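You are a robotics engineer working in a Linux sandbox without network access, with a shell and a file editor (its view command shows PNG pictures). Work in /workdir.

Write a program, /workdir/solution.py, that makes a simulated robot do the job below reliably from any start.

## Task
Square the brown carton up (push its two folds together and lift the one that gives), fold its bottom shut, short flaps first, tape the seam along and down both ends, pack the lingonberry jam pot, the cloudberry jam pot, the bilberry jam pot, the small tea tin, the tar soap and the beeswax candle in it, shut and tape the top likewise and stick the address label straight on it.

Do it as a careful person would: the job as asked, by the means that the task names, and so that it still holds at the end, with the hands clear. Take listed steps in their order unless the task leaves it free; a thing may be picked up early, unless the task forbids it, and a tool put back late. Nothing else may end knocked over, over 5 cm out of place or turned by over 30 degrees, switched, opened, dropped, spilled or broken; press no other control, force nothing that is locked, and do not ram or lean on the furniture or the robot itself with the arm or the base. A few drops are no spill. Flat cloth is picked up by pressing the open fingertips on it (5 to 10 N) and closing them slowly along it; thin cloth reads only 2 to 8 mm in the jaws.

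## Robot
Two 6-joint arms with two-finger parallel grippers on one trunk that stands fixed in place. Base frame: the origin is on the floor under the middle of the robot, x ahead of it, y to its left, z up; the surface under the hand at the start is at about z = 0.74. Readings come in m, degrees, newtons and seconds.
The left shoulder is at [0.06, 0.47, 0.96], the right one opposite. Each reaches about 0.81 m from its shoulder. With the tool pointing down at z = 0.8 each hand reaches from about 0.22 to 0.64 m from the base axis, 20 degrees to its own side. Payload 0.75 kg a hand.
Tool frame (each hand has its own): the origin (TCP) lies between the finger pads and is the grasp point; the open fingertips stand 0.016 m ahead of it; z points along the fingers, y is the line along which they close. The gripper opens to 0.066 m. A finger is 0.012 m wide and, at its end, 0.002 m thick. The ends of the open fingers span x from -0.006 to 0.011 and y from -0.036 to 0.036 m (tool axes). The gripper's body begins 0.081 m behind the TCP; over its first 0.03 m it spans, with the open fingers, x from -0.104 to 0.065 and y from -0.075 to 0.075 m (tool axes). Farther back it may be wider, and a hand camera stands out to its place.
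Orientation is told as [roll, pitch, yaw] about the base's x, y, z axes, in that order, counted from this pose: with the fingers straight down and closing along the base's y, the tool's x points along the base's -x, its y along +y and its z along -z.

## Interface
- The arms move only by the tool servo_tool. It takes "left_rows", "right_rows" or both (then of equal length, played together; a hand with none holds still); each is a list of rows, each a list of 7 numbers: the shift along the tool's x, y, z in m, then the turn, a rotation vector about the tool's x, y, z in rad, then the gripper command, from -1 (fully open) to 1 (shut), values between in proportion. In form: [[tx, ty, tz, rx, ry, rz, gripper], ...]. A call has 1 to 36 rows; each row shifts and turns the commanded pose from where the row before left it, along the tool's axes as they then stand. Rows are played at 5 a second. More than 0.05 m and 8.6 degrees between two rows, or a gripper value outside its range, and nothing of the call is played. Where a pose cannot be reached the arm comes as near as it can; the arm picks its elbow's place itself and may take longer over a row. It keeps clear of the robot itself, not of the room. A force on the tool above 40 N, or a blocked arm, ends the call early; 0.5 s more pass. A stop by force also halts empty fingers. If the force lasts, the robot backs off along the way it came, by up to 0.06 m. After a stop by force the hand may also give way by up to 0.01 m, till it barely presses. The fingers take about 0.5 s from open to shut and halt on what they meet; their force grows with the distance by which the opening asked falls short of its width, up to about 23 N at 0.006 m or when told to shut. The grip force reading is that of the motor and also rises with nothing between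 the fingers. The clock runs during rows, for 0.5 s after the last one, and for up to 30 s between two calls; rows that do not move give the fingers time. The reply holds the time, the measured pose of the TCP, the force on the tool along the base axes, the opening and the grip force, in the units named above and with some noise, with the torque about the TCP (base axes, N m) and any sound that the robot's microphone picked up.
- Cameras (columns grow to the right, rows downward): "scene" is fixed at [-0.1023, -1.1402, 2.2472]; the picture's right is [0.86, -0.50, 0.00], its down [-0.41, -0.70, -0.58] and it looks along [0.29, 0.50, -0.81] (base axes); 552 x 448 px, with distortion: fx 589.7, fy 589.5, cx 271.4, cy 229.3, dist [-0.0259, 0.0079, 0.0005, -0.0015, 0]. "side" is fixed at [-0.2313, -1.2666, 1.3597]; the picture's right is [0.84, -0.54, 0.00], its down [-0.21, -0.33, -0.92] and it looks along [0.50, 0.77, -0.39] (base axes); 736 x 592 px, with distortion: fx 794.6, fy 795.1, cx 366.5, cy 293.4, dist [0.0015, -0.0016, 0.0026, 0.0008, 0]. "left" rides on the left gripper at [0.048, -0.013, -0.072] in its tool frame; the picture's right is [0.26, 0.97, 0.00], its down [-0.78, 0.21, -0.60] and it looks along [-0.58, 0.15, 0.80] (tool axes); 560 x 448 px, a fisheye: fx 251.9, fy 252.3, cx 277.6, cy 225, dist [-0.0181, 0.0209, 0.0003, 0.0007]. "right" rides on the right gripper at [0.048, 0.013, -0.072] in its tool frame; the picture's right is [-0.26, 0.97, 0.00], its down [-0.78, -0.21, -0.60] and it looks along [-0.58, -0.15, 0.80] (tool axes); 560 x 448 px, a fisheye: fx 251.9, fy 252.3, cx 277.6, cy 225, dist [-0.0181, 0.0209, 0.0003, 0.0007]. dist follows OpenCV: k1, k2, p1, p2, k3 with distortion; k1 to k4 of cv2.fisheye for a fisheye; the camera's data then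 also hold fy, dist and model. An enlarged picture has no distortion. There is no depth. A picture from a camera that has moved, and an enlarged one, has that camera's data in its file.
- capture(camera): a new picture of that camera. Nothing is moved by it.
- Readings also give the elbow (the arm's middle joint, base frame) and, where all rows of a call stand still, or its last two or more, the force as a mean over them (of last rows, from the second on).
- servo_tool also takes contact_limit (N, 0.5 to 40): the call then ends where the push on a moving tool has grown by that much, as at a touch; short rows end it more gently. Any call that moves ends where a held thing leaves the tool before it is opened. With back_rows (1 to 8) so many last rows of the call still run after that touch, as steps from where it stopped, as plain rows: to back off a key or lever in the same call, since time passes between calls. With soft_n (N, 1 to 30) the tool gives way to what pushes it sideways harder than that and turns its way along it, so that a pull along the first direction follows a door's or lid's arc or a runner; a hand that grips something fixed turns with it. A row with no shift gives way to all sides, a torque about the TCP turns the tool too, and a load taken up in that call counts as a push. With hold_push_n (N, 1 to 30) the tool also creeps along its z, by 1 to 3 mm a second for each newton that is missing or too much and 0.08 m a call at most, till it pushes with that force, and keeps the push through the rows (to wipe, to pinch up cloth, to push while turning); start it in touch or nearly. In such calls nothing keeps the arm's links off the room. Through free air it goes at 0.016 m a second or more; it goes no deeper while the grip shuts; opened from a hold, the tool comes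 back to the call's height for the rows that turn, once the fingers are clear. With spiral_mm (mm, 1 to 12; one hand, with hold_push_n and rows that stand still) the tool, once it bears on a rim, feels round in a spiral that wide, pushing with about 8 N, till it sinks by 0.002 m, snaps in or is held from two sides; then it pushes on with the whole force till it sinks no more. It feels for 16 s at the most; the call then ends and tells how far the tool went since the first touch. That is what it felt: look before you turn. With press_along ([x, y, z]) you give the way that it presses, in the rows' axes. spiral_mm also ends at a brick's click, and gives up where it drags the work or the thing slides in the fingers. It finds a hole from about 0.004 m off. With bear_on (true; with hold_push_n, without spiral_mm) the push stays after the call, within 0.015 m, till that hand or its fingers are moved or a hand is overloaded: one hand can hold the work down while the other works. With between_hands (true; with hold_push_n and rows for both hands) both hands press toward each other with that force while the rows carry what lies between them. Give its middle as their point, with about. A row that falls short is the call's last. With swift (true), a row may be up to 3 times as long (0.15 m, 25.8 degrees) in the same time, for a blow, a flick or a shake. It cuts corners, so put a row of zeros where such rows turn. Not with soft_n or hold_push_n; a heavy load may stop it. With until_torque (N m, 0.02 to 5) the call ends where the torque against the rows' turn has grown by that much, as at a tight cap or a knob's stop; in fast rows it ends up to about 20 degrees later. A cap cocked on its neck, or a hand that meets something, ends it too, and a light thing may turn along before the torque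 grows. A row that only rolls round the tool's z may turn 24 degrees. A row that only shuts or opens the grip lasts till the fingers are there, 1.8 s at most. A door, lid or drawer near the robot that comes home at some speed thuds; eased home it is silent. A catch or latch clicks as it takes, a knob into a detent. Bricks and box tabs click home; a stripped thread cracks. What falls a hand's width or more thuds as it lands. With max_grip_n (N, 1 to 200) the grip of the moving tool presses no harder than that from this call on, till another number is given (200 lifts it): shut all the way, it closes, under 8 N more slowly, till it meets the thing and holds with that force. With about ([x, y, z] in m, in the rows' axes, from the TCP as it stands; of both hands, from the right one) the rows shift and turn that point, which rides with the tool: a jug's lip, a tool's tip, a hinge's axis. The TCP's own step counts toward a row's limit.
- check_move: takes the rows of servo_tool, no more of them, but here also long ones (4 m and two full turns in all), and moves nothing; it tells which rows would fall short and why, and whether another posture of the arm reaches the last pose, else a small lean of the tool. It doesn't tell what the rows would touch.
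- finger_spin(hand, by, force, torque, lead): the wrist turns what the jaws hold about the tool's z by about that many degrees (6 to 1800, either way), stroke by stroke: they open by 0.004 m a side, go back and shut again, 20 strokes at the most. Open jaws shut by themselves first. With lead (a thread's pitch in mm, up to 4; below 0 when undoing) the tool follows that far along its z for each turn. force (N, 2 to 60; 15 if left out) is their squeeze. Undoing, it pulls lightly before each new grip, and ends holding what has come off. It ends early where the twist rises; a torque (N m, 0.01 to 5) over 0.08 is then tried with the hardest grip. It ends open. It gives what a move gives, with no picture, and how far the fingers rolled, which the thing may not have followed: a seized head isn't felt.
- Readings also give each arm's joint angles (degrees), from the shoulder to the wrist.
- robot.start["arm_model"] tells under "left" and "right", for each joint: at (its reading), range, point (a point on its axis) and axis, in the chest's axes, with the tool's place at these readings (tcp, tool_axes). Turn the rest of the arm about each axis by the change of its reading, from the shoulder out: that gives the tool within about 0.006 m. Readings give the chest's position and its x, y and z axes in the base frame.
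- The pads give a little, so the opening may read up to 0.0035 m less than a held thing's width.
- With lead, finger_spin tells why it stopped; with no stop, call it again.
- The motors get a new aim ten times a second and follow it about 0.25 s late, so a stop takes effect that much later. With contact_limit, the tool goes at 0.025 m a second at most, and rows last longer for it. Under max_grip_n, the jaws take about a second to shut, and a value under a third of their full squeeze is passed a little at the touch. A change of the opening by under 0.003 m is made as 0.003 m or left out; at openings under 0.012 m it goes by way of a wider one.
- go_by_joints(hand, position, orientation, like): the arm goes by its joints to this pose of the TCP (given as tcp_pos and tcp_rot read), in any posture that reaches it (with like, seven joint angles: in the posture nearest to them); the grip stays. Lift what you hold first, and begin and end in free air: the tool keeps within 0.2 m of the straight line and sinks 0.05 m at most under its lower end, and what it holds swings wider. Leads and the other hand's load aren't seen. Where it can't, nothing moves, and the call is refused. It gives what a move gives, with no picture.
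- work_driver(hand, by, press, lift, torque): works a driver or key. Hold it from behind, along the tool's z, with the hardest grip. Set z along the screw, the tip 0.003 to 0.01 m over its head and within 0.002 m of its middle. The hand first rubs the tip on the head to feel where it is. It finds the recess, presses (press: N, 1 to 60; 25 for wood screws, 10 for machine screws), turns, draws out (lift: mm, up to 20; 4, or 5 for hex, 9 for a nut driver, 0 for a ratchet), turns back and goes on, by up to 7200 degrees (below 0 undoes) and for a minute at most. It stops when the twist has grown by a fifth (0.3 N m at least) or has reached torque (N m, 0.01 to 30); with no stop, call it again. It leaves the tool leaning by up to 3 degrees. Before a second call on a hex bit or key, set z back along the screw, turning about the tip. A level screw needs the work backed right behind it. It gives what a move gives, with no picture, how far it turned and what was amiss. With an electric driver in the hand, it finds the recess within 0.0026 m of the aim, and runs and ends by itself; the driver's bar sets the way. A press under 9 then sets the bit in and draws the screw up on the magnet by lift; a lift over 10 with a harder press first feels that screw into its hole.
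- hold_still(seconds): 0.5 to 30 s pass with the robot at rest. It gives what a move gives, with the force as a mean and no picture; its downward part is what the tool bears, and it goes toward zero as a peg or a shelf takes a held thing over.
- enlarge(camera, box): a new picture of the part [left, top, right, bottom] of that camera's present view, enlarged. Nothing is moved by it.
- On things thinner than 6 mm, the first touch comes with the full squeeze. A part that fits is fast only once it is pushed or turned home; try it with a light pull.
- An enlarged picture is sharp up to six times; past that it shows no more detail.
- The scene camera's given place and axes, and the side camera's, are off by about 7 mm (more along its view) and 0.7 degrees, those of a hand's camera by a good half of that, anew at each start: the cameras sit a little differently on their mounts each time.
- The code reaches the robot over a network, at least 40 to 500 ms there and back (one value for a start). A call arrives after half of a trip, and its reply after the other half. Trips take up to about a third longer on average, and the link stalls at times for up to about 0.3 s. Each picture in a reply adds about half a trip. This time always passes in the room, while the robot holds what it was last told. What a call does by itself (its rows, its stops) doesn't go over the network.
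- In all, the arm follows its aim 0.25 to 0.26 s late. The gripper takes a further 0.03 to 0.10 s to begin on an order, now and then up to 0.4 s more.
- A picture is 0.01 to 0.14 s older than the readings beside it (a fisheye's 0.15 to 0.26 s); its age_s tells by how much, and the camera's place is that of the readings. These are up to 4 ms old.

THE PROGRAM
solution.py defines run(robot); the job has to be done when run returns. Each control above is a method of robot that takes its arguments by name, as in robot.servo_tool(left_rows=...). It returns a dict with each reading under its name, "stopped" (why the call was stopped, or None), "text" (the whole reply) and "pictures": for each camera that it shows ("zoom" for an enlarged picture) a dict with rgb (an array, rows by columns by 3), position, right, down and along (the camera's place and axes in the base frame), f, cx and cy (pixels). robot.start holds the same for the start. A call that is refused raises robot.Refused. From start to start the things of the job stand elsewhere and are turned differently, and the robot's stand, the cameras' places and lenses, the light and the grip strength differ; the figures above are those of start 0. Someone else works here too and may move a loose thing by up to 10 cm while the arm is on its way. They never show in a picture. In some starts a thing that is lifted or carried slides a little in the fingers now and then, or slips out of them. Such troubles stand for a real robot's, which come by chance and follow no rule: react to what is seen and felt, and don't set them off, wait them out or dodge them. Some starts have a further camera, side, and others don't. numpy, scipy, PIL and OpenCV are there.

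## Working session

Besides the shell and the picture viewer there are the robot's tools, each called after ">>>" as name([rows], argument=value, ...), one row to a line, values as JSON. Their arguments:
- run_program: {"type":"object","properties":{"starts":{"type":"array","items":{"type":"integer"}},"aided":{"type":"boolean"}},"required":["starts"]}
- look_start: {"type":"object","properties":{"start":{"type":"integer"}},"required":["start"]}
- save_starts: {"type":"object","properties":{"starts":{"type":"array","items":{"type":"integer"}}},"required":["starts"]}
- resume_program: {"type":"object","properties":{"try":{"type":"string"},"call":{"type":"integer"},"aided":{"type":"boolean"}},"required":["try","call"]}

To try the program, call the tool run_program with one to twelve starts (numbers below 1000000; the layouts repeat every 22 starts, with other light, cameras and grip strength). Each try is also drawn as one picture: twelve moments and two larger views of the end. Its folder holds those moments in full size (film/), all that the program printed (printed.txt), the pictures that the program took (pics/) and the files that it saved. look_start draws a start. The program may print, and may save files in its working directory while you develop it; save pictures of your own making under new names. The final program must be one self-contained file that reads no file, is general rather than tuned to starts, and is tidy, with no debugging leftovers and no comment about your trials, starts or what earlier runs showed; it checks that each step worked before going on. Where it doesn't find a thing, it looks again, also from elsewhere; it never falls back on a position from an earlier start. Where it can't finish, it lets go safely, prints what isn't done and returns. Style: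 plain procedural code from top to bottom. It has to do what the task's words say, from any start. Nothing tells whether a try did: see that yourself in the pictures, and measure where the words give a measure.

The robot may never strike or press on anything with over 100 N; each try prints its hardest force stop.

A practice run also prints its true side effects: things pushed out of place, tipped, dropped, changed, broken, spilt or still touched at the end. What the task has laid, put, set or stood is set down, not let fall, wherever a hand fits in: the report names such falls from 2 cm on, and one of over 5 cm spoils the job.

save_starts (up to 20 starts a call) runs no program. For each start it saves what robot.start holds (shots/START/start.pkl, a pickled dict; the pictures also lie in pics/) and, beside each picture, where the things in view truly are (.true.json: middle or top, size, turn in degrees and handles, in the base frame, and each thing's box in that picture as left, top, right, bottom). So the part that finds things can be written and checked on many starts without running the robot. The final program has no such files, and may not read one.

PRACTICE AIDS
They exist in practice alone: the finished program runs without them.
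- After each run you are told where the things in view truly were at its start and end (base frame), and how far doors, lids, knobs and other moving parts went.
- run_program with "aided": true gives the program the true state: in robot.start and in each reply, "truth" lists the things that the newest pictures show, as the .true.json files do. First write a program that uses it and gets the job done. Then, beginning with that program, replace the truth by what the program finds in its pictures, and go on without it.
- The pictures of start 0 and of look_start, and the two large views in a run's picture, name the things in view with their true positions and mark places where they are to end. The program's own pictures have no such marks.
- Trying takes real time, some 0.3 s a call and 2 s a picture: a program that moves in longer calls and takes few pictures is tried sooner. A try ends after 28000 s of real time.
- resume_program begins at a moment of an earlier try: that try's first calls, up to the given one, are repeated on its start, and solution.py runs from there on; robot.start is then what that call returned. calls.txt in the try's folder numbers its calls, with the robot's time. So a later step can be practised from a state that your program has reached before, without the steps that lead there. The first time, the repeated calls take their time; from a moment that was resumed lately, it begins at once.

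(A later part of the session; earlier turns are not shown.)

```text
truly, at the start (base frame, m): brown carton middle [0.45, -0.275, 0.742], turned -90.0 degrees; lingonberry jam pot middle [0.488, 0.156, 0.771], turned -55.0 degrees; brown carton inside top [0.408, -0.275, 0.818], turned -90.0 degrees; cloudberry jam pot middle [0.369, -0.004, 0.771], turned 160.0 degrees; bilberry jam pot middle [0.458, -0.093, 0.771], turned 82.0 degrees; small tea tin middle [0.301, -0.117, 0.774], turned 110.0 degrees; tar soap middle [0.607, -0.183, 0.753], turned 92.0 degrees; beeswax candle middle [0.289, 0.017, 0.769], turned -17.0 degrees; address label middle [0.605, -0.02, 0.815], turned -90.0 degrees; brown carton left bottom flap middle [0.367, -0.245, 0.748], turned to 0.0 degrees (shut 90.0, open 0.0); brown carton front bottom flap middle [0.364, -0.275, 0.742], turned to 0.0 degrees (shut 90.0, open 0.0); brown carton left wall middle [0.45, -0.245, 0.748], turned to 2.0 degrees (shut 90.0, open 0.0); brown carton back bottom flap middle [0.363, -0.425, 0.751], turned to 0.0 degrees (shut 90.0, open 0.0); brown carton back wall middle [0.45, -0.425, 0.751], turned to 178.0 degrees (shut 90.0, open 0.0); label feeder middle [0.631, -0.02, 0.777], turned -90.0 degrees; brown carton left top flap middle [0.532, -0.245, 0.748], turned to 0.0 degrees (shut 90.0, open 0.0)
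truly, at the end (base frame, m): brown carton middle [0.362, -0.191, 0.79], turned 1.0 degrees; lingonberry jam pot middle [0.43, -0.298, 0.779], turned -178.0 degrees; brown carton inside top [0.363, -0.268, 0.748], turned 1.0 degrees; cloudberry jam pot middle [0.288, -0.306, 0.779], turned 99.0 degrees; bilberry jam pot middle [0.426, -0.237, 0.779], turned -103.0 degrees; small tea tin middle [0.288, -0.237, 0.781], turned -87.0 degrees; tar soap middle [0.361, -0.237, 0.756], turned 90.0 degrees; beeswax candle middle [0.36, -0.303, 0.772], turned -48.0 degrees; address label middle [0.365, -0.258, 0.84], turned -89.0 degrees; brown carton back top flap middle [0.37, -0.306, 0.838], turned to 90.3 degrees (shut 90.0, open 0.0); brown carton back wall middle [0.371, -0.345, 0.79], turned to 92.5 degrees (shut 90.0, open 0.0); brown carton left top flap middle [0.298, -0.268, 0.834], turned to 90.0 degrees (shut 90.0, open 0.0); brown carton right top flap middle [0.435, -0.268, 0.834], turned to 90.0 degrees (shut 90.0, open 0.0); brown carton front top flap middle [0.362, -0.229, 0.838], turned to 90.3 degrees (shut 90.0, open 0.0); brown carton left wall middle [0.259, -0.27, 0.79], turned to 87.5 degrees (shut 90.0, open 0.0); brown carton back bottom flap middle [0.37, -0.306, 0.742], turned to 90.0 degrees (shut 90.0, open 0.0)
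truly, parts that move: brown carton left bottom flap turns from 90 (shut) to 0 (open) degrees: 0 at the start, 0 to 101.4 on the way, 89.7 at the end; brown carton front bottom flap turns from 90 (shut) to 0 (open) degrees: 0 at the start, -1.8 to 90.3 on the way, 90 at the end; brown carton left wall turns from 90 (shut) to 0 (open) degrees: 2 at the start, 2 to 100 on the way, 87.5 at the end; brown carton back bottom flap turns from 90 (shut) to 0 (open) degrees: 0 at the start, -7.3 to 90.3 on the way, 90 at the end; brown carton back wall turns from 90 (shut) to 0 (open) degrees: 178 at the start, 45 to 178 on the way, 92.5 at the end; brown carton left top flap turns from 90 (shut) to 0 (open) degrees: 0 at the start, 0 to 107.6 on the way, 90 at the end; brown carton right bottom flap turns from 90 (shut) to 0 (open) degrees: -0 at the start, -0 to 107.8 on the way, 89.7 at the end; brown carton right wall turns from 90 (shut) to 0 (open) degrees: 2 at the start, 2 to 135 on the way, 87.5 at the end
The box is packed, taped and labelled.

start 158: the program ran to its end; ended at 1752 s after 812 calls; force stops 0; side effects: none; picture: runs/125_start158/film.png
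truly, at the start (base frame, m): brown carton middle [0.429, -0.24, 0.742], turned -86.0 degrees; lingonberry jam pot middle [0.429, 0.048, 0.771], turned 14.0 degrees; brown carton inside top [0.387, -0.243, 0.818], turned -86.0 degrees; cloudberry jam pot middle [0.343, 0.161, 0.771], turned -66.0 degrees; bilberry jam pot middle [0.479, 0.16, 0.771], turned 138.0 degrees; small tea tin middle [0.445, 0.278, 0.774], turned 19.0 degrees; tar soap middle [0.314, 0.086, 0.753], turned -7.0 degrees; beeswax candle middle [0.415, -0.06, 0.769], turned -37.0 degrees; address label middle [0.545, 0.032, 0.815], turned -110.0 degrees; brown carton left bottom flap middle [0.345, -0.215, 0.748], turned to 0.0 degrees (shut 90.0, open 0.0); brown carton left wall middle [0.427, -0.21, 0.748], turned to 2.0 degrees (shut 90.0, open 0.0); brown carton front bottom flap middle [0.343, -0.245, 0.742], turned to 0.0 degrees (shut 90.0, open 0.0); brown carton left top flap middle [0.509, -0.205, 0.748], turned to 0.0 degrees (shut 90.0, open 0.0); brown carton front top flap middle [0.515, -0.234, 0.742], turned to 0.0 degrees (shut 90.0, open 0.0); brown carton back bottom flap middle [0.353, -0.395, 0.751], turned to 0.0 degrees (shut 90.0, open 0.0); brown carton back wall middle [0.439, -0.39, 0.751], turned to 178.0 degrees (shut 90.0, open 0.0)
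truly, at the end (base frame, m): brown carton middle [0.362, -0.045, 0.79], turned -5.0 degrees; lingonberry jam pot middle [0.419, -0.163, 0.779], turned 39.0 degrees; brown carton inside top [0.356, -0.122, 0.748], turned -5.0 degrees; cloudberry jam pot middle [0.279, -0.154, 0.779], turned 93.0 degrees; bilberry jam pot middle [0.424, -0.097, 0.779], turned -168.0 degrees; small tea tin middle [0.28, -0.085, 0.781], turned 93.0 degrees; tar soap middle [0.356, -0.091, 0.756], turned 86.0 degrees; beeswax candle middle [0.352, -0.156, 0.772], turned -85.0 degrees; address label middle [0.356, -0.122, 0.84], turned -96.0 degrees; red tape gun middle [0.487, -0.603, 0.769], turned 10.0 degrees; brown carton back top flap middle [0.359, -0.161, 0.838], turned to 90.2 degrees (shut 90.0, open 0.0); brown carton back wall middle [0.356, -0.199, 0.79], turned to 92.5 degrees (shut 90.0, open 0.0); brown carton right top flap middle [0.427, -0.129, 0.834], turned to 90.0 degrees (shut 90.0, open 0.0); brown carton left top flap middle [0.29, -0.115, 0.834], turned to 90.0 degrees (shut 90.0, open 0.0); brown carton back bottom flap middle [0.359, -0.161, 0.742], turned to 90.0 degrees (shut 90.0, open 0.0); brown carton right wall middle [0.465, -0.13, 0.79], turned to 87.5 degrees (shut 90.0, open 0.0)
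truly, parts that move: brown carton left bottom flap turns from 90 (shut) to 0 (open) degrees: 0 at the start, 0 to 106.8 on the way, 89.7 at the end; brown carton left wall turns from 90 (shut) to 0 (open) degrees: 2 at the start, 2 to 100.7 on the way, 87.5 at the end; brown carton front bottom flap turns from 90 (shut) to 0 (open) degrees: 0 at the start, -1.3 to 90.3 on the way, 90 at the end; brown carton left top flap turns from 90 (shut) to 0 (open) degrees: 0 at the start, 0 to 108.8 on the way, 90 at the end; brown carton front top flap turns from 90 (shut) to 0 (open) degrees: 0 at the start, -8.7 to 90.3 on the way, 90.3 at the end; brown carton back bottom flap turns from 90 (shut) to 0 (open) degrees: 0 at the start, -6.3 to 90.3 on the way, 90 at the end; brown carton back wall turns from 90 (shut) to 0 (open) degrees: 178 at the start, 45 to 178 on the way, 92.5 at the end; brown carton right bottom flap turns from 90 (shut) to 0 (open) degrees: -0 at the start, -0.1 to 110.6 on the way, 89.7 at the end
The box is packed, taped and labelled.

start 159: the program ran to its end; ended at 1482 s after 803 calls; force stops 1, the hardest at 40 N; side effects: none; picture: runs/125_start159/film.png
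truly, at the start (base frame, m): brown carton middle [0.456, -0.353, 0.742], turned -82.0 degrees; lingonberry jam pot middle [0.462, -0.161, 0.771], turned -124.0 degrees; brown carton inside top [0.414, -0.359, 0.818], turned -82.0 degrees; cloudberry jam pot middle [0.561, -0.165, 0.771], turned -90.0 degrees; bilberry jam pot middle [0.244, -0.092, 0.771], turned -14.0 degrees; small tea tin middle [0.365, -0.082, 0.774], turned -53.0 degrees; tar soap middle [0.44, -0.055, 0.753], turned 93.0 degrees; beeswax candle middle [0.272, -0.015, 0.769], turned -156.0 degrees; address label middle [0.544, -0.024, 0.815], turned -70.0 degrees; brown carton left bottom flap middle [0.37, -0.334, 0.748], turned to 0.0 degrees (shut 90.0, open 0.0); brown carton front bottom flap middle [0.37, -0.364, 0.742], turned to 0.0 degrees (shut 90.0, open 0.0); brown carton left wall middle [0.452, -0.323, 0.748], turned to 2.0 degrees (shut 90.0, open 0.0); brown carton back bottom flap middle [0.39, -0.513, 0.751], turned to 0.0 degrees (shut 90.0, open 0.0); label feeder middle [0.568, -0.015, 0.777], turned -70.0 degrees; brown carton right bottom flap middle [0.398, -0.542, 0.744], turned to -0.0 degrees (shut 90.0, open 0.0); brown carton back wall middle [0.476, -0.502, 0.751], turned to 178.0 degrees (shut 90.0, open 0.0)
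truly, at the end (base frame, m): brown carton middle [0.344, -0.187, 0.79], turned 1.0 degrees; lingonberry jam pot middle [0.418, -0.294, 0.779], turned 147.0 degrees; brown carton inside top [0.345, -0.264, 0.748], turned 1.0 degrees; cloudberry jam pot middle [0.279, -0.293, 0.779], turned 121.0 degrees; bilberry jam pot middle [0.415, -0.231, 0.779], turned 0.0 degrees; small tea tin middle [0.27, -0.23, 0.781], turned 172.0 degrees; tar soap middle [0.348, -0.23, 0.756], turned 91.0 degrees; beeswax candle middle [0.351, -0.294, 0.772], turned -115.0 degrees; address label middle [0.344, -0.263, 0.84], turned -89.0 degrees; brown carton back top flap middle [0.352, -0.303, 0.838], turned to 90.3 degrees (shut 90.0, open 0.0); brown carton back wall middle [0.353, -0.341, 0.79], turned to 92.6 degrees (shut 90.0, open 0.0); brown carton right top flap middle [0.417, -0.264, 0.834], turned to 90.0 degrees (shut 90.0, open 0.0); brown carton left top flap middle [0.28, -0.264, 0.834], turned to 90.0 degrees (shut 90.0, open 0.0); brown carton front top flap middle [0.344, -0.226, 0.838], turned to 90.2 degrees (shut 90.0, open 0.0); brown carton right wall middle [0.455, -0.262, 0.79], turned to 87.4 degrees (shut 90.0, open 0.0); brown carton left wall middle [0.241, -0.266, 0.79], turned to 87.4 degrees (shut 90.0, open 0.0)
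truly, parts that move: brown carton left bottom flap turns from 90 (shut) to 0 (open) degrees: 0 at the start, 0 to 103 on the way, 89.7 at the end; brown carton front bottom flap turns from 90 (shut) to 0 (open) degrees: 0 at the start, -7.8 to 90.3 on the way, 90 at the end; brown carton left wall turns from 90 (shut) to 0 (open) degrees: 2 at the start, 2 to 98 on the way, 87.4 at the end; brown carton back bottom flap turns from 90 (shut) to 0 (open) degrees: 0 at the start, -6.7 to 90.3 on the way, 90 at the end; brown carton right bottom flap turns from 90 (shut) to 0 (open) degrees: -0 at the start, -0 to 108 on the way, 89.7 at the end; brown carton back wall turns from 90 (shut) to 0 (open) degrees: 178 at the start, 48.6 to 178 on the way, 92.6 at the end; brown carton right wall turns from 90 (shut) to 0 (open) degrees: 2 at the start, 2 to 131.4 on the way, 87.4 at the end; brown carton right top flap turns from 90 (shut) to 0 (open) degrees: -0 at the start, -0 to 99.9 on the way, 90 at the end
The box is packed, taped and labelled.

start 160: the program ran to its end; ended at 1575 s after 788 calls; force stops 0; side effects: none; picture: runs/125_start160/film.png
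truly, at the start (base frame, m): brown carton middle [0.454, -0.194, 0.742], turned -81.0 degrees; lingonberry jam pot middle [0.519, 0.018, 0.771], turned 106.0 degrees; brown carton inside top [0.412, -0.201, 0.818], turned -81.0 degrees; cloudberry jam pot middle [0.662, 0.246, 0.771], turned 95.0 degrees; bilberry jam pot middle [0.448, 0.33, 0.771], turned 3.0 degrees; small tea tin middle [0.493, 0.252, 0.774], turned -31.0 degrees; tar soap middle [0.501, 0.158, 0.753], turned 157.0 degrees; beeswax candle middle [0.32, 0.101, 0.769], turned 174.0 degrees; address label middle [0.601, 0.139, 0.815], turned -101.0 degrees; brown carton left bottom flap middle [0.367, -0.178, 0.748], turned to 0.0 degrees (shut 90.0, open 0.0); brown carton front bottom flap middle [0.368, -0.208, 0.742], turned to 0.0 degrees (shut 90.0, open 0.0); brown carton left wall middle [0.449, -0.165, 0.748], turned to 2.0 degrees (shut 90.0, open 0.0); brown carton left top flap middle [0.53, -0.152, 0.748], turned to 0.0 degrees (shut 90.0, open 0.0); brown carton back bottom flap middle [0.392, -0.356, 0.751], turned to 0.0 degrees (shut 90.0, open 0.0); brown carton front top flap middle [0.539, -0.181, 0.742], turned to 0.0 degrees (shut 90.0, open 0.0); brown carton back wall middle [0.477, -0.343, 0.751], turned to 178.0 degrees (shut 90.0, open 0.0)
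truly, at the end (base frame, m): brown carton middle [0.398, -0.017, 0.79], turned -6.0 degrees; lingonberry jam pot middle [0.458, -0.133, 0.779], turned 69.0 degrees; brown carton inside top [0.391, -0.093, 0.748], turned -6.0 degrees; cloudberry jam pot middle [0.318, -0.119, 0.779], turned -63.0 degrees; bilberry jam pot middle [0.462, -0.071, 0.779], turned 39.0 degrees; small tea tin middle [0.316, -0.055, 0.781], turned 6.0 degrees; tar soap middle [0.395, -0.063, 0.756], turned 84.0 degrees; beeswax candle middle [0.391, -0.127, 0.772], turned 165.0 degrees; address label middle [0.396, -0.092, 0.84], turned -95.0 degrees; red tape gun middle [0.527, -0.522, 0.769], turned 12.0 degrees; brown carton back wall middle [0.39, -0.17, 0.79], turned to 92.5 degrees (shut 90.0, open 0.0); brown carton back top flap middle [0.393, -0.132, 0.838], turned to 90.3 degrees (shut 90.0, open 0.0); label feeder middle [0.627, 0.134, 0.777], turned -101.0 degrees; brown carton front top flap middle [0.394, -0.055, 0.838], turned to 90.3 degrees (shut 90.0, open 0.0); brown carton right top flap middle [0.462, -0.102, 0.834], turned to 90.0 degrees (shut 90.0, open 0.0); brown carton left top flap middle [0.326, -0.085, 0.834], turned to 90.0 degrees (shut 90.0, open 0.0)
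truly, parts that move: brown carton left bottom flap turns from 90 (shut) to 0 (open) degrees: 0 at the start, 0 to 105 on the way, 89.7 at the end; brown carton front bottom flap turns from 90 (shut) to 0 (open) degrees: 0 at the start, -1.2 to 90.3 on the way, 90 at the end; brown carton left wall turns from 90 (shut) to 0 (open) degrees: 2 at the start, 2 to 100.1 on the way, 87.5 at the end; brown carton left top flap turns from 90 (shut) to 0 (open) degrees: 0 at the start, 0 to 108.7 on the way, 90 at the end; brown carton back bottom flap turns from 90 (shut) to 0 (open) degrees: 0 at the start, -5.4 to 90.3 on the way, 90 at the end; brown carton front top flap turns from 90 (shut) to 0 (open) degrees: 0 at the start, -7.8 to 90.3 on the way, 90.3 at the end; brown carton back wall turns from 90 (shut) to 0 (open) degrees: 178 at the start, 45 to 178 on the way, 92.5 at the end; brown carton right bottom flap turns from 90 (shut) to 0 (open) degrees: -0 at the start, -0 to 108.8 on the way, 89.7 at the end
The box is packed, taped and labelled.

start 161: the program ran to its end; ended at 1604 s after 806 calls; force stops 0; side effects: none; picture: runs/125_start161/film.png
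truly, at the start (base frame, m): brown carton middle [0.395, -0.415, 0.742], turned -92.0 degrees; lingonberry jam pot middle [0.465, -0.197, 0.771], turned 5.0 degrees; brown carton inside top [0.353, -0.414, 0.818], turned -92.0 degrees; cloudberry jam pot middle [0.6, -0.277, 0.771], turned -68.0 degrees; bilberry jam pot middle [0.453, 0.089, 0.771], turned -16.0 degrees; small tea tin middle [0.267, -0.016, 0.774], turned 75.0 degrees; tar soap middle [0.348, -0.15, 0.753], turned 77.0 degrees; beeswax candle middle [0.365, -0.012, 0.769], turned -91.0 degrees; address label middle [0.582, -0.067, 0.815], turned -108.0 degrees; brown carton left bottom flap middle [0.314, -0.382, 0.748], turned to 0.0 degrees (shut 90.0, open 0.0); brown carton front bottom flap middle [0.308, -0.412, 0.742], turned to 0.0 degrees (shut 90.0, open 0.0); brown carton back bottom flap middle [0.302, -0.562, 0.751], turned to 0.0 degrees (shut 90.0, open 0.0); brown carton left wall middle [0.396, -0.385, 0.748], turned to 2.0 degrees (shut 90.0, open 0.0); brown carton back wall middle [0.388, -0.565, 0.751], turned to 178.0 degrees (shut 90.0, open 0.0); brown carton right bottom flap middle [0.305, -0.592, 0.744], turned to -0.0 degrees (shut 90.0, open 0.0); brown carton right wall middle [0.387, -0.595, 0.744], turned to 2.0 degrees (shut 90.0, open 0.0)
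truly, at the end (base frame, m): brown carton middle [0.376, -0.187, 0.79], turned 1.0 degrees; lingonberry jam pot middle [0.44, -0.297, 0.779], turned -36.0 degrees; brown carton inside top [0.377, -0.264, 0.748], turned 1.0 degrees; cloudberry jam pot middle [0.313, -0.298, 0.779], turned -99.0 degrees; bilberry jam pot middle [0.446, -0.231, 0.779], turned -2.0 degrees; small tea tin middle [0.302, -0.228, 0.781], turned 104.0 degrees; tar soap middle [0.379, -0.229, 0.756], turned -91.0 degrees; beeswax candle middle [0.378, -0.298, 0.772], turned 118.0 degrees; address label middle [0.374, -0.266, 0.84], turned -89.0 degrees; brown carton back top flap middle [0.384, -0.302, 0.838], turned to 90.2 degrees (shut 90.0, open 0.0); brown carton back wall middle [0.385, -0.341, 0.79], turned to 92.5 degrees (shut 90.0, open 0.0); brown carton left top flap middle [0.312, -0.263, 0.834], turned to 89.9 degrees (shut 90.0, open 0.0); brown carton right top flap middle [0.449, -0.264, 0.834], turned to 89.9 degrees (shut 90.0, open 0.0); brown carton front top flap middle [0.377, -0.225, 0.838], turned to 90.0 degrees (shut 90.0, open 0.0); brown carton left wall middle [0.273, -0.266, 0.79], turned to 87.5 degrees (shut 90.0, open 0.0); brown carton back bottom flap middle [0.384, -0.302, 0.742], turned to 90.0 degrees (shut 90.0, open 0.0)
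truly, parts that move: brown carton left bottom flap turns from 90 (shut) to 0 (open) degrees: 0 at the start, 0 to 106.8 on the way, 89.7 at the end; brown carton front bottom flap turns from 90 (shut) to 0 (open) degrees: 0 at the start, -1 to 90.3 on the way, 90 at the end; brown carton back bottom flap turns from 90 (shut) to 0 (open) degrees: 0 at the start, -4.7 to 90.3 on the way, 90 at the end; brown carton left wall turns from 90 (shut) to 0 (open) degrees: 2 at the start, 2 to 100.3 on the way, 87.5 at the end; brown carton back wall turns from 90 (shut) to 0 (open) degrees: 178 at the start, 45 to 178 on the way, 92.5 at the end; brown carton right bottom flap turns from 90 (shut) to 0 (open) degrees: -0 at the start, -0.1 to 112.1 on the way, 89.7 at the end; brown carton right wall turns from 90 (shut) to 0 (open) degrees: 2 at the start, 2 to 135 on the way, 87.5 at the end; brown carton left top flap turns from 90 (shut) to 0 (open) degrees: 0 at the start, 0 to 107.4 on the way, 89.9 at the end
The box is packed, taped and labelled.

start 162: the program ran to its end; ended at 1772 s after 853 calls; force stops 1, the hardest at 40 N; side effects: none; picture: runs/125_start162/film.png
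truly, at the start (base frame, m): brown carton middle [0.485, -0.349, 0.742], turned -88.0 degrees; lingonberry jam pot middle [0.513, 0.073, 0.771], turned -123.0 degrees; brown carton inside top [0.443, -0.351, 0.818], turned -88.0 degrees; cloudberry jam pot middle [0.487, -0.115, 0.771], turned 52.0 degrees; bilberry jam pot middle [0.356, 0.177, 0.771], turned 168.0 degrees; small tea tin middle [0.507, -0.029, 0.774], turned -132.0 degrees; tar soap middle [0.381, 0.001, 0.753], turned 27.0 degrees; beeswax candle middle [0.397, -0.099, 0.769], turned -47.0 degrees; address label middle [0.605, -0.02, 0.815], turned -90.0 degrees; brown carton left bottom flap middle [0.401, -0.322, 0.748], turned to 0.0 degrees (shut 90.0, open 0.0); brown carton front bottom flap middle [0.399, -0.353, 0.742], turned to 0.0 degrees (shut 90.0, open 0.0); brown carton left wall middle [0.484, -0.319, 0.748], turned to 2.0 degrees (shut 90.0, open 0.0); label feeder middle [0.631, -0.02, 0.777], turned -90.0 degrees; brown carton back bottom flap middle [0.404, -0.502, 0.751], turned to 0.0 degrees (shut 90.0, open 0.0); brown carton left top flap middle [0.566, -0.316, 0.748], turned to 0.0 degrees (shut 90.0, open 0.0); brown carton right bottom flap middle [0.41, -0.532, 0.744], turned to -0.0 degrees (shut 90.0, open 0.0)
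truly, at the end (base frame, m): brown carton middle [0.368, -0.187, 0.79], turned 0.0 degrees; lingonberry jam pot middle [0.436, -0.298, 0.779], turned 118.0 degrees; brown carton inside top [0.368, -0.264, 0.748], turned 0.0 degrees; cloudberry jam pot middle [0.302, -0.3, 0.779], turned -37.0 degrees; bilberry jam pot middle [0.445, -0.233, 0.779], turned -135.0 degrees; small tea tin middle [0.291, -0.23, 0.781], turned -39.0 degrees; tar soap middle [0.367, -0.234, 0.756], turned 90.0 degrees; beeswax candle middle [0.372, -0.301, 0.772], turned -93.0 degrees; address label middle [0.369, -0.265, 0.84], turned -90.0 degrees; brown carton back top flap middle [0.375, -0.303, 0.838], turned to 90.3 degrees (shut 90.0, open 0.0); brown carton back wall middle [0.375, -0.341, 0.79], turned to 92.5 degrees (shut 90.0, open 0.0); brown carton left top flap middle [0.303, -0.263, 0.834], turned to 90.0 degrees (shut 90.0, open 0.0); brown carton right top flap middle [0.44, -0.265, 0.834], turned to 90.0 degrees (shut 90.0, open 0.0); brown carton front top flap middle [0.368, -0.226, 0.838], turned to 90.2 degrees (shut 90.0, open 0.0); brown carton left wall middle [0.265, -0.265, 0.79], turned to 87.5 degrees (shut 90.0, open 0.0); brown carton back bottom flap middle [0.375, -0.303, 0.742], turned to 90.0 degrees (shut 90.0, open 0.0)
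truly, parts that move: brown carton left bottom flap turns from 90 (shut) to 0 (open) degrees: 0 at the start, 0 to 108.3 on the way, 89.7 at the end; brown carton front bottom flap turns from 90 (shut) to 0 (open) degrees: 0 at the start, -2.5 to 90.3 on the way, 90 at the end; brown carton left wall turns from 90 (shut) to 0 (open) degrees: 2 at the start, 2 to 98.3 on the way, 87.5 at the end; brown carton back bottom flap turns from 90 (shut) to 0 (open) degrees: 0 at the start, -5.3 to 90.3 on the way, 90 at the end; brown carton left top flap turns from 90 (shut) to 0 (open) degrees: 0 at the start, 0 to 107.7 on the way, 90 at the end; brown carton right bottom flap turns from 90 (shut) to 0 (open) degrees: -0 at the start, -0 to 111.5 on the way, 89.7 at the end; brown carton back wall turns from 90 (shut) to 0 (open) degrees: 178 at the start, 47.6 to 178 on the way, 92.5 at the end; brown carton right wall turns from 90 (shut) to 0 (open) degrees: 2 at the start, 2 to 132.4 on the way, 87.5 at the end
The box is packed, taped and labelled.

start 163: the program ran to its end; ended at 662 s after 374 calls; force stops 0; side effects: none; picture: runs/125_start163/film.png
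truly, at the start (base frame, m): brown carton middle [0.448, -0.206, 0.742], turned -69.0 degrees; lingonberry jam pot middle [0.614, -0.046, 0.771], turned -141.0 degrees; brown carton inside top [0.409, -0.222, 0.818], turned -69.0 degrees; cloudberry jam pot middle [0.404, 0.085, 0.771], turned 140.0 degrees; bilberry jam pot middle [0.515, 0.242, 0.771], turned -14.0 degrees; small tea tin middle [0.416, 0.276, 0.774], turned -126.0 degrees; tar soap middle [0.399, -0.024, 0.753], turned -167.0 degrees; beeswax candle middle [0.315, 0.12, 0.769], turned 53.0 degrees; address label middle [0.643, 0.073, 0.815], turned -79.0 degrees; brown carton left bottom flap middle [0.36, -0.208, 0.748], turned to 0.0 degrees (shut 90.0, open 0.0); brown carton left wall middle [0.437, -0.178, 0.748], turned to 2.0 degrees (shut 90.0, open 0.0); brown carton front bottom flap middle [0.367, -0.238, 0.742], turned to 0.0 degrees (shut 90.0, open 0.0); brown carton left top flap middle [0.514, -0.148, 0.748], turned to 0.0 degrees (shut 90.0, open 0.0); brown carton front top flap middle [0.528, -0.175, 0.742], turned to 0.0 degrees (shut 90.0, open 0.0); brown carton back bottom flap middle [0.422, -0.377, 0.751], turned to 0.0 degrees (shut 90.0, open 0.0); brown carton back wall middle [0.502, -0.346, 0.751], turned to 178.0 degrees (shut 90.0, open 0.0)
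truly, at the end (base frame, m): lingonberry jam pot middle [0.636, -0.51, 0.771], turned 99.0 degrees; brown carton inside top [0.324, -0.125, 0.906], turned -179.0 degrees; cloudberry jam pot middle [0.447, -0.691, 0.771], turned 170.0 degrees; bilberry jam pot middle [0.515, 0.242, 0.771], turned -14.0 degrees; small tea tin middle [0.416, 0.276, 0.774], turned -126.0 degrees; tar soap middle [0.565, -0.721, 0.753], turned -111.0 degrees; beeswax candle middle [0.384, -0.747, 0.761], turned 146.0 degrees; address label middle [0.643, 0.073, 0.815], turned -79.0 degrees; red tape gun middle [0.314, -0.558, 0.767], turned 128.0 degrees; brown carton back wall middle [0.318, -0.202, 0.864], turned to 92.6 degrees (shut 90.0, open 0.0); brown carton back bottom flap middle [0.318, -0.164, 0.912], turned to 90.2 degrees (shut 90.0, open 0.0); brown carton left bottom flap middle [0.389, -0.123, 0.908], turned to 90.0 degrees (shut 90.0, open 0.0); brown carton back top flap middle [0.318, -0.202, 0.778], turned to 0.6 degrees (shut 90.0, open 0.0); brown carton right bottom flap middle [0.252, -0.128, 0.908], turned to 90.0 degrees (shut 90.0, open 0.0); brown carton left wall middle [0.427, -0.124, 0.864], turned to 87.4 degrees (shut 90.0, open 0.0); brown carton front bottom flap middle [0.323, -0.087, 0.912], turned to 90.3 degrees (shut 90.0, open 0.0)
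truly, parts that move: brown carton left bottom flap turns from 90 (shut) to 0 (open) degrees: 0 at the start, 0 to 107.2 on the way, 90 at the end; brown carton left wall turns from 90 (shut) to 0 (open) degrees: 2 at the start, 2 to 100.5 on the way, 87.4 at the end; brown carton front bottom flap turns from 90 (shut) to 0 (open) degrees: 0 at the start, -1.8 to 90.3 on the way, 90.3 at the end; brown carton left top flap turns from 90 (shut) to 0 (open) degrees: 0 at the start, 0 to 0 on the way, -0 at the end; brown carton front top flap turns from 90 (shut) to 0 (open) degrees: 0 at the start, -4.5 to 1.1 on the way, -2 at the end; brown carton back bottom flap turns from 90 (shut) to 0 (open) degrees: 0 at the start, -5 to 90.3 on the way, 90.2 at the end; brown carton back wall turns from 90 (shut) to 0 (open) degrees: 178 at the start, 45 to 178 on the way, 92.6 at the end; brown carton right bottom flap turns from 90 (shut) to 0 (open) degrees: -0 at the start, -0 to 112 on the way, 90 at the end
Stopped: lost sight of the gun. Not done: taping its bottom, turning it over, packing it, folding its top shut, taping its top, labelling it.

start 164: the program ran to its end; ended at 1672 s after 831 calls; force stops 2, the hardest at 45 N; side effects: none; picture: runs/125_start164/film.png
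truly, at the start (base frame, m): brown carton middle [0.468, -0.327, 0.742], turned -92.0 degrees; lingonberry jam pot middle [0.441, -0.063, 0.771], turned 91.0 degrees; brown carton inside top [0.426, -0.326, 0.818], turned -92.0 degrees; cloudberry jam pot middle [0.511, -0.127, 0.771], turned -101.0 degrees; bilberry jam pot middle [0.44, 0.072, 0.771], turned 144.0 degrees; small tea tin middle [0.35, -0.033, 0.774], turned 145.0 degrees; tar soap middle [0.348, -0.129, 0.753], turned -102.0 degrees; beeswax candle middle [0.351, 0.092, 0.769], turned -152.0 degrees; address label middle [0.618, -0.112, 0.815], turned -84.0 degrees; brown carton left wall middle [0.469, -0.297, 0.748], turned to 2.0 degrees (shut 90.0, open 0.0); brown carton left bottom flap middle [0.387, -0.294, 0.748], turned to 0.0 degrees (shut 90.0, open 0.0); brown carton front bottom flap middle [0.382, -0.324, 0.742], turned to 0.0 degrees (shut 90.0, open 0.0); brown carton back wall middle [0.464, -0.477, 0.751], turned to 178.0 degrees (shut 90.0, open 0.0); brown carton back bottom flap middle [0.377, -0.474, 0.751], turned to 0.0 degrees (shut 90.0, open 0.0); brown carton left top flap middle [0.552, -0.3, 0.748], turned to 0.0 degrees (shut 90.0, open 0.0); brown carton front top flap middle [0.555, -0.33, 0.742], turned to 0.0 degrees (shut 90.0, open 0.0)
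truly, at the end (base frame, m): brown carton middle [0.377, -0.186, 0.79], turned 0.0 degrees; lingonberry jam pot middle [0.441, -0.297, 0.779], turned 48.0 degrees; brown carton inside top [0.377, -0.263, 0.748], turned 0.0 degrees; cloudberry jam pot middle [0.308, -0.298, 0.779], turned 153.0 degrees; bilberry jam pot middle [0.445, -0.227, 0.779], turned -151.0 degrees; small tea tin middle [0.299, -0.225, 0.781], turned 169.0 degrees; tar soap middle [0.378, -0.231, 0.756], turned 90.0 degrees; beeswax candle middle [0.379, -0.292, 0.772], turned -138.0 degrees; address label middle [0.33, -0.263, 0.84], turned -88.0 degrees; brown carton back top flap middle [0.384, -0.302, 0.838], turned to 90.3 degrees (shut 90.0, open 0.0); brown carton back wall middle [0.384, -0.34, 0.79], turned to 92.5 degrees (shut 90.0, open 0.0); brown carton left top flap middle [0.312, -0.262, 0.834], turned to 90.0 degrees (shut 90.0, open 0.0); brown carton right top flap middle [0.449, -0.264, 0.834], turned to 90.0 degrees (shut 90.0, open 0.0); brown carton front top flap middle [0.377, -0.225, 0.838], turned to 90.2 degrees (shut 90.0, open 0.0); brown carton left wall middle [0.274, -0.264, 0.79], turned to 87.5 degrees (shut 90.0, open 0.0); brown carton back bottom flap middle [0.384, -0.302, 0.742], turned to 90.0 degrees (shut 90.0, open 0.0)
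truly, parts that move: brown carton left wall turns from 90 (shut) to 0 (open) degrees: 2 at the start, 2 to 135 on the way, 87.5 at the end; brown carton left bottom flap turns from 90 (shut) to 0 (open) degrees: 0 at the start, 0 to 105.2 on the way, 89.7 at the end; brown carton front bottom flap turns from 90 (shut) to 0 (open) degrees: 0 at the start, -0.9 to 90.3 on the way, 90 at the end; brown carton back wall turns from 90 (shut) to 0 (open) degrees: 178 at the start, 45 to 178 on the way, 92.5 at the end; brown carton back bottom flap turns from 90 (shut) to 0 (open) degrees: 0 at the start, -8 to 90.3 on the way, 90 at the end; brown carton left top flap turns from 90 (shut) to 0 (open) degrees: 0 at the start, 0 to 108.7 on the way, 90 at the end; brown carton front top flap turns from 90 (shut) to 0 (open) degrees: 0 at the start, -7.3 to 90.3 on the way, 90.2 at the end; brown carton right bottom flap turns from 90 (shut) to 0 (open) degrees: -0 at the start, -0 to 110.5 on the way, 89.7 at the end
The box is packed, taped and labelled.
```

```bash
cd /workdir && cmp solution.py final_125.py && echo same && wc -l solution.py && ls runs | grep '^125' && ls runs/125_start163 && ls runs/125_start163/film && cat runs/125_start163/printed.txt | tail -30
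```

```text
same
2502 solution.py
125_start154
125_start155
125_start156
125_start157
125_start158
125_start159
125_start160
125_start161
125_start162
125_start163
125_start164
calls.txt
film
film.png
pics
printed.txt
solution.py
00_0s.png
01_27s.png
02_82s.png
03_109s.png
04_144s.png
05_180s.png
06_225s.png
07_282s.png
08_351s.png
09_439s.png
10_540s.png
11_662s.png
Stopped: lost sight of the gun. Not done: taping its bottom, turning it over, packing it, folding its top shut, taping its top, labelling it.
```

View /workdir/runs/125_start163/film.png

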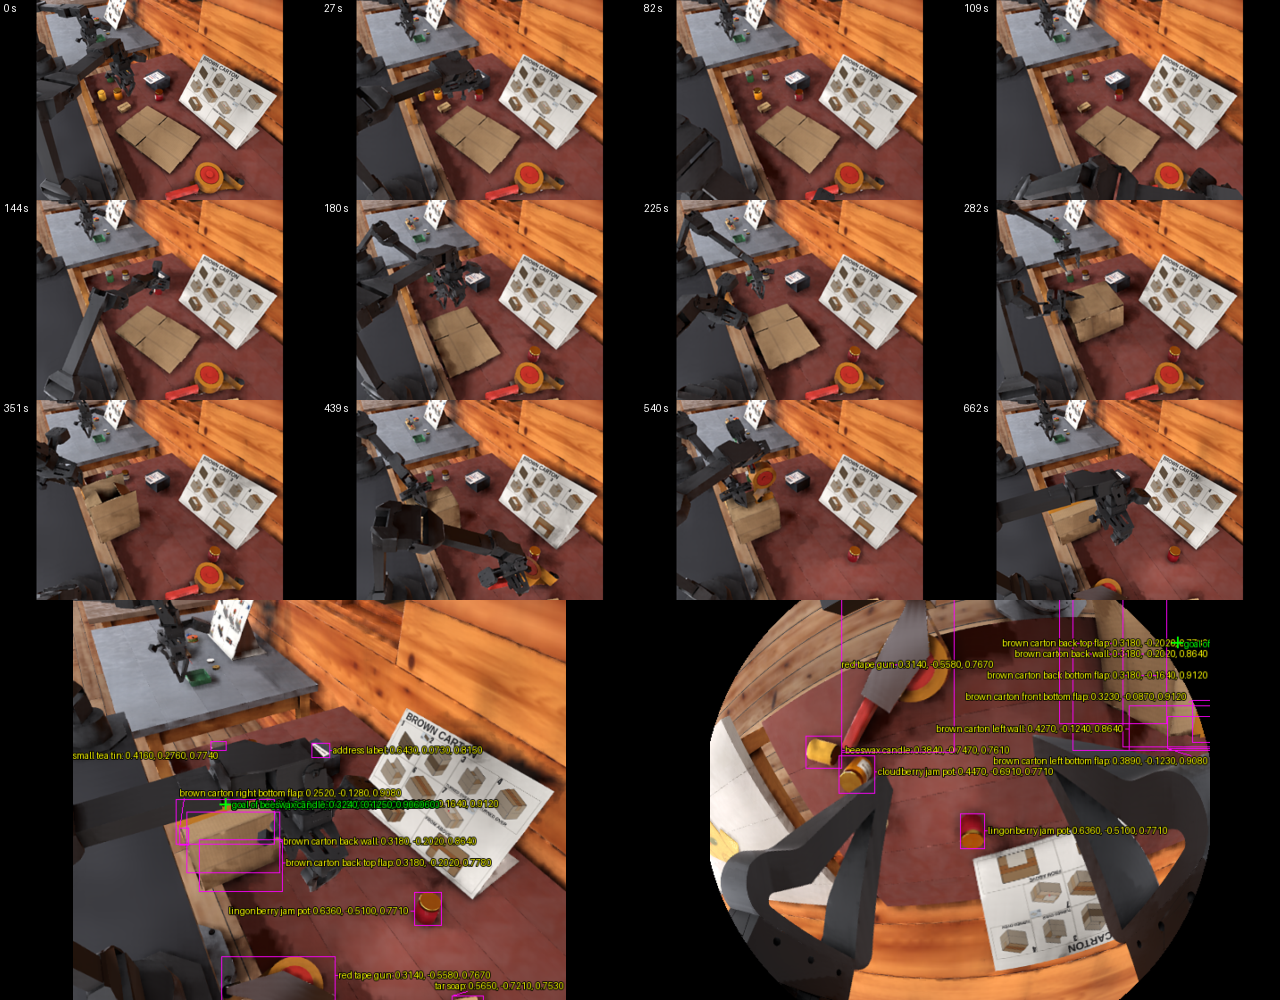

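```bash
cd /workdir && wc -l runs/125_start163/calls.txt && tail -60 runs/125_start163/calls.txt | cut -c1-170; ls runs/125_start163/pics | tail -20
```

```text
374 runs/125_start163/calls.txt
315 556.0 s servo_tool
316 557.1 s servo_tool
317 558.4 s servo_tool
318 559.5 s servo_tool
319 560.7 s servo_tool
320 561.9 s servo_tool
321 563.1 s servo_tool
322 564.9 s servo_tool
323 565.8 s servo_tool
324 568.6 s servo_tool
325 569.6 s servo_tool
326 570.6 s servo_tool
327 571.5 s servo_tool
328 572.5 s servo_tool
329 574.5 s servo_tool
330 575.7 s servo_tool
331 576.9 s servo_tool
332 578.0 s servo_tool
333 579.2 s servo_tool
334 580.6 s servo_tool
335 582.2 s servo_tool
336 583.8 s servo_tool
337 584.8 s servo_tool
338 586.9 s servo_tool
339 588.3 s servo_tool
340 592.9 s servo_tool
341 594.5 s servo_tool
342 595.5 s servo_tool
343 596.8 s servo_tool
344 598.0 s servo_tool
345 599.0 s servo_tool
346 600.0 s servo_tool
347 601.0 s servo_tool
348 601.9 s servo_tool
349 603.1 s servo_tool
350 604.1 s servo_tool
351 605.3 s servo_tool
352 606.5 s servo_tool
353 607.4 s servo_tool
354 608.4 s servo_tool
355 609.4 s servo_tool
356 610.4 s servo_tool
357 616.8 s servo_tool
358 619.5 s servo_tool
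359 621.3 s servo_tool
360 623.1 s servo_tool
361 625.7 s servo_tool
362 633.1 s servo_tool
363 633.9 s servo_tool
364 637.8 s go_by_joints
365 637.9 s capture
366 641.7 s go_by_joints
367 641.7 s capture
368 645.0 s go_by_joints
369 645.1 s capture
370 651.3 s go_by_joints
371 651.4 s capture
372 655.0 s servo_tool
373 657.3 s go_by_joints
374 661.8 s go_by_joints
234_left.json
234_left.png
236_right.json
236_right.png
252_left.json
252_left.png
256_right.json
256_right.png
258_right.json
258_right.png
267_right.json
267_right.png
408_right.json
408_right.png
410_right.json
410_right.png
412_right.json
412_right.png
414_right.json
414_right.png
```

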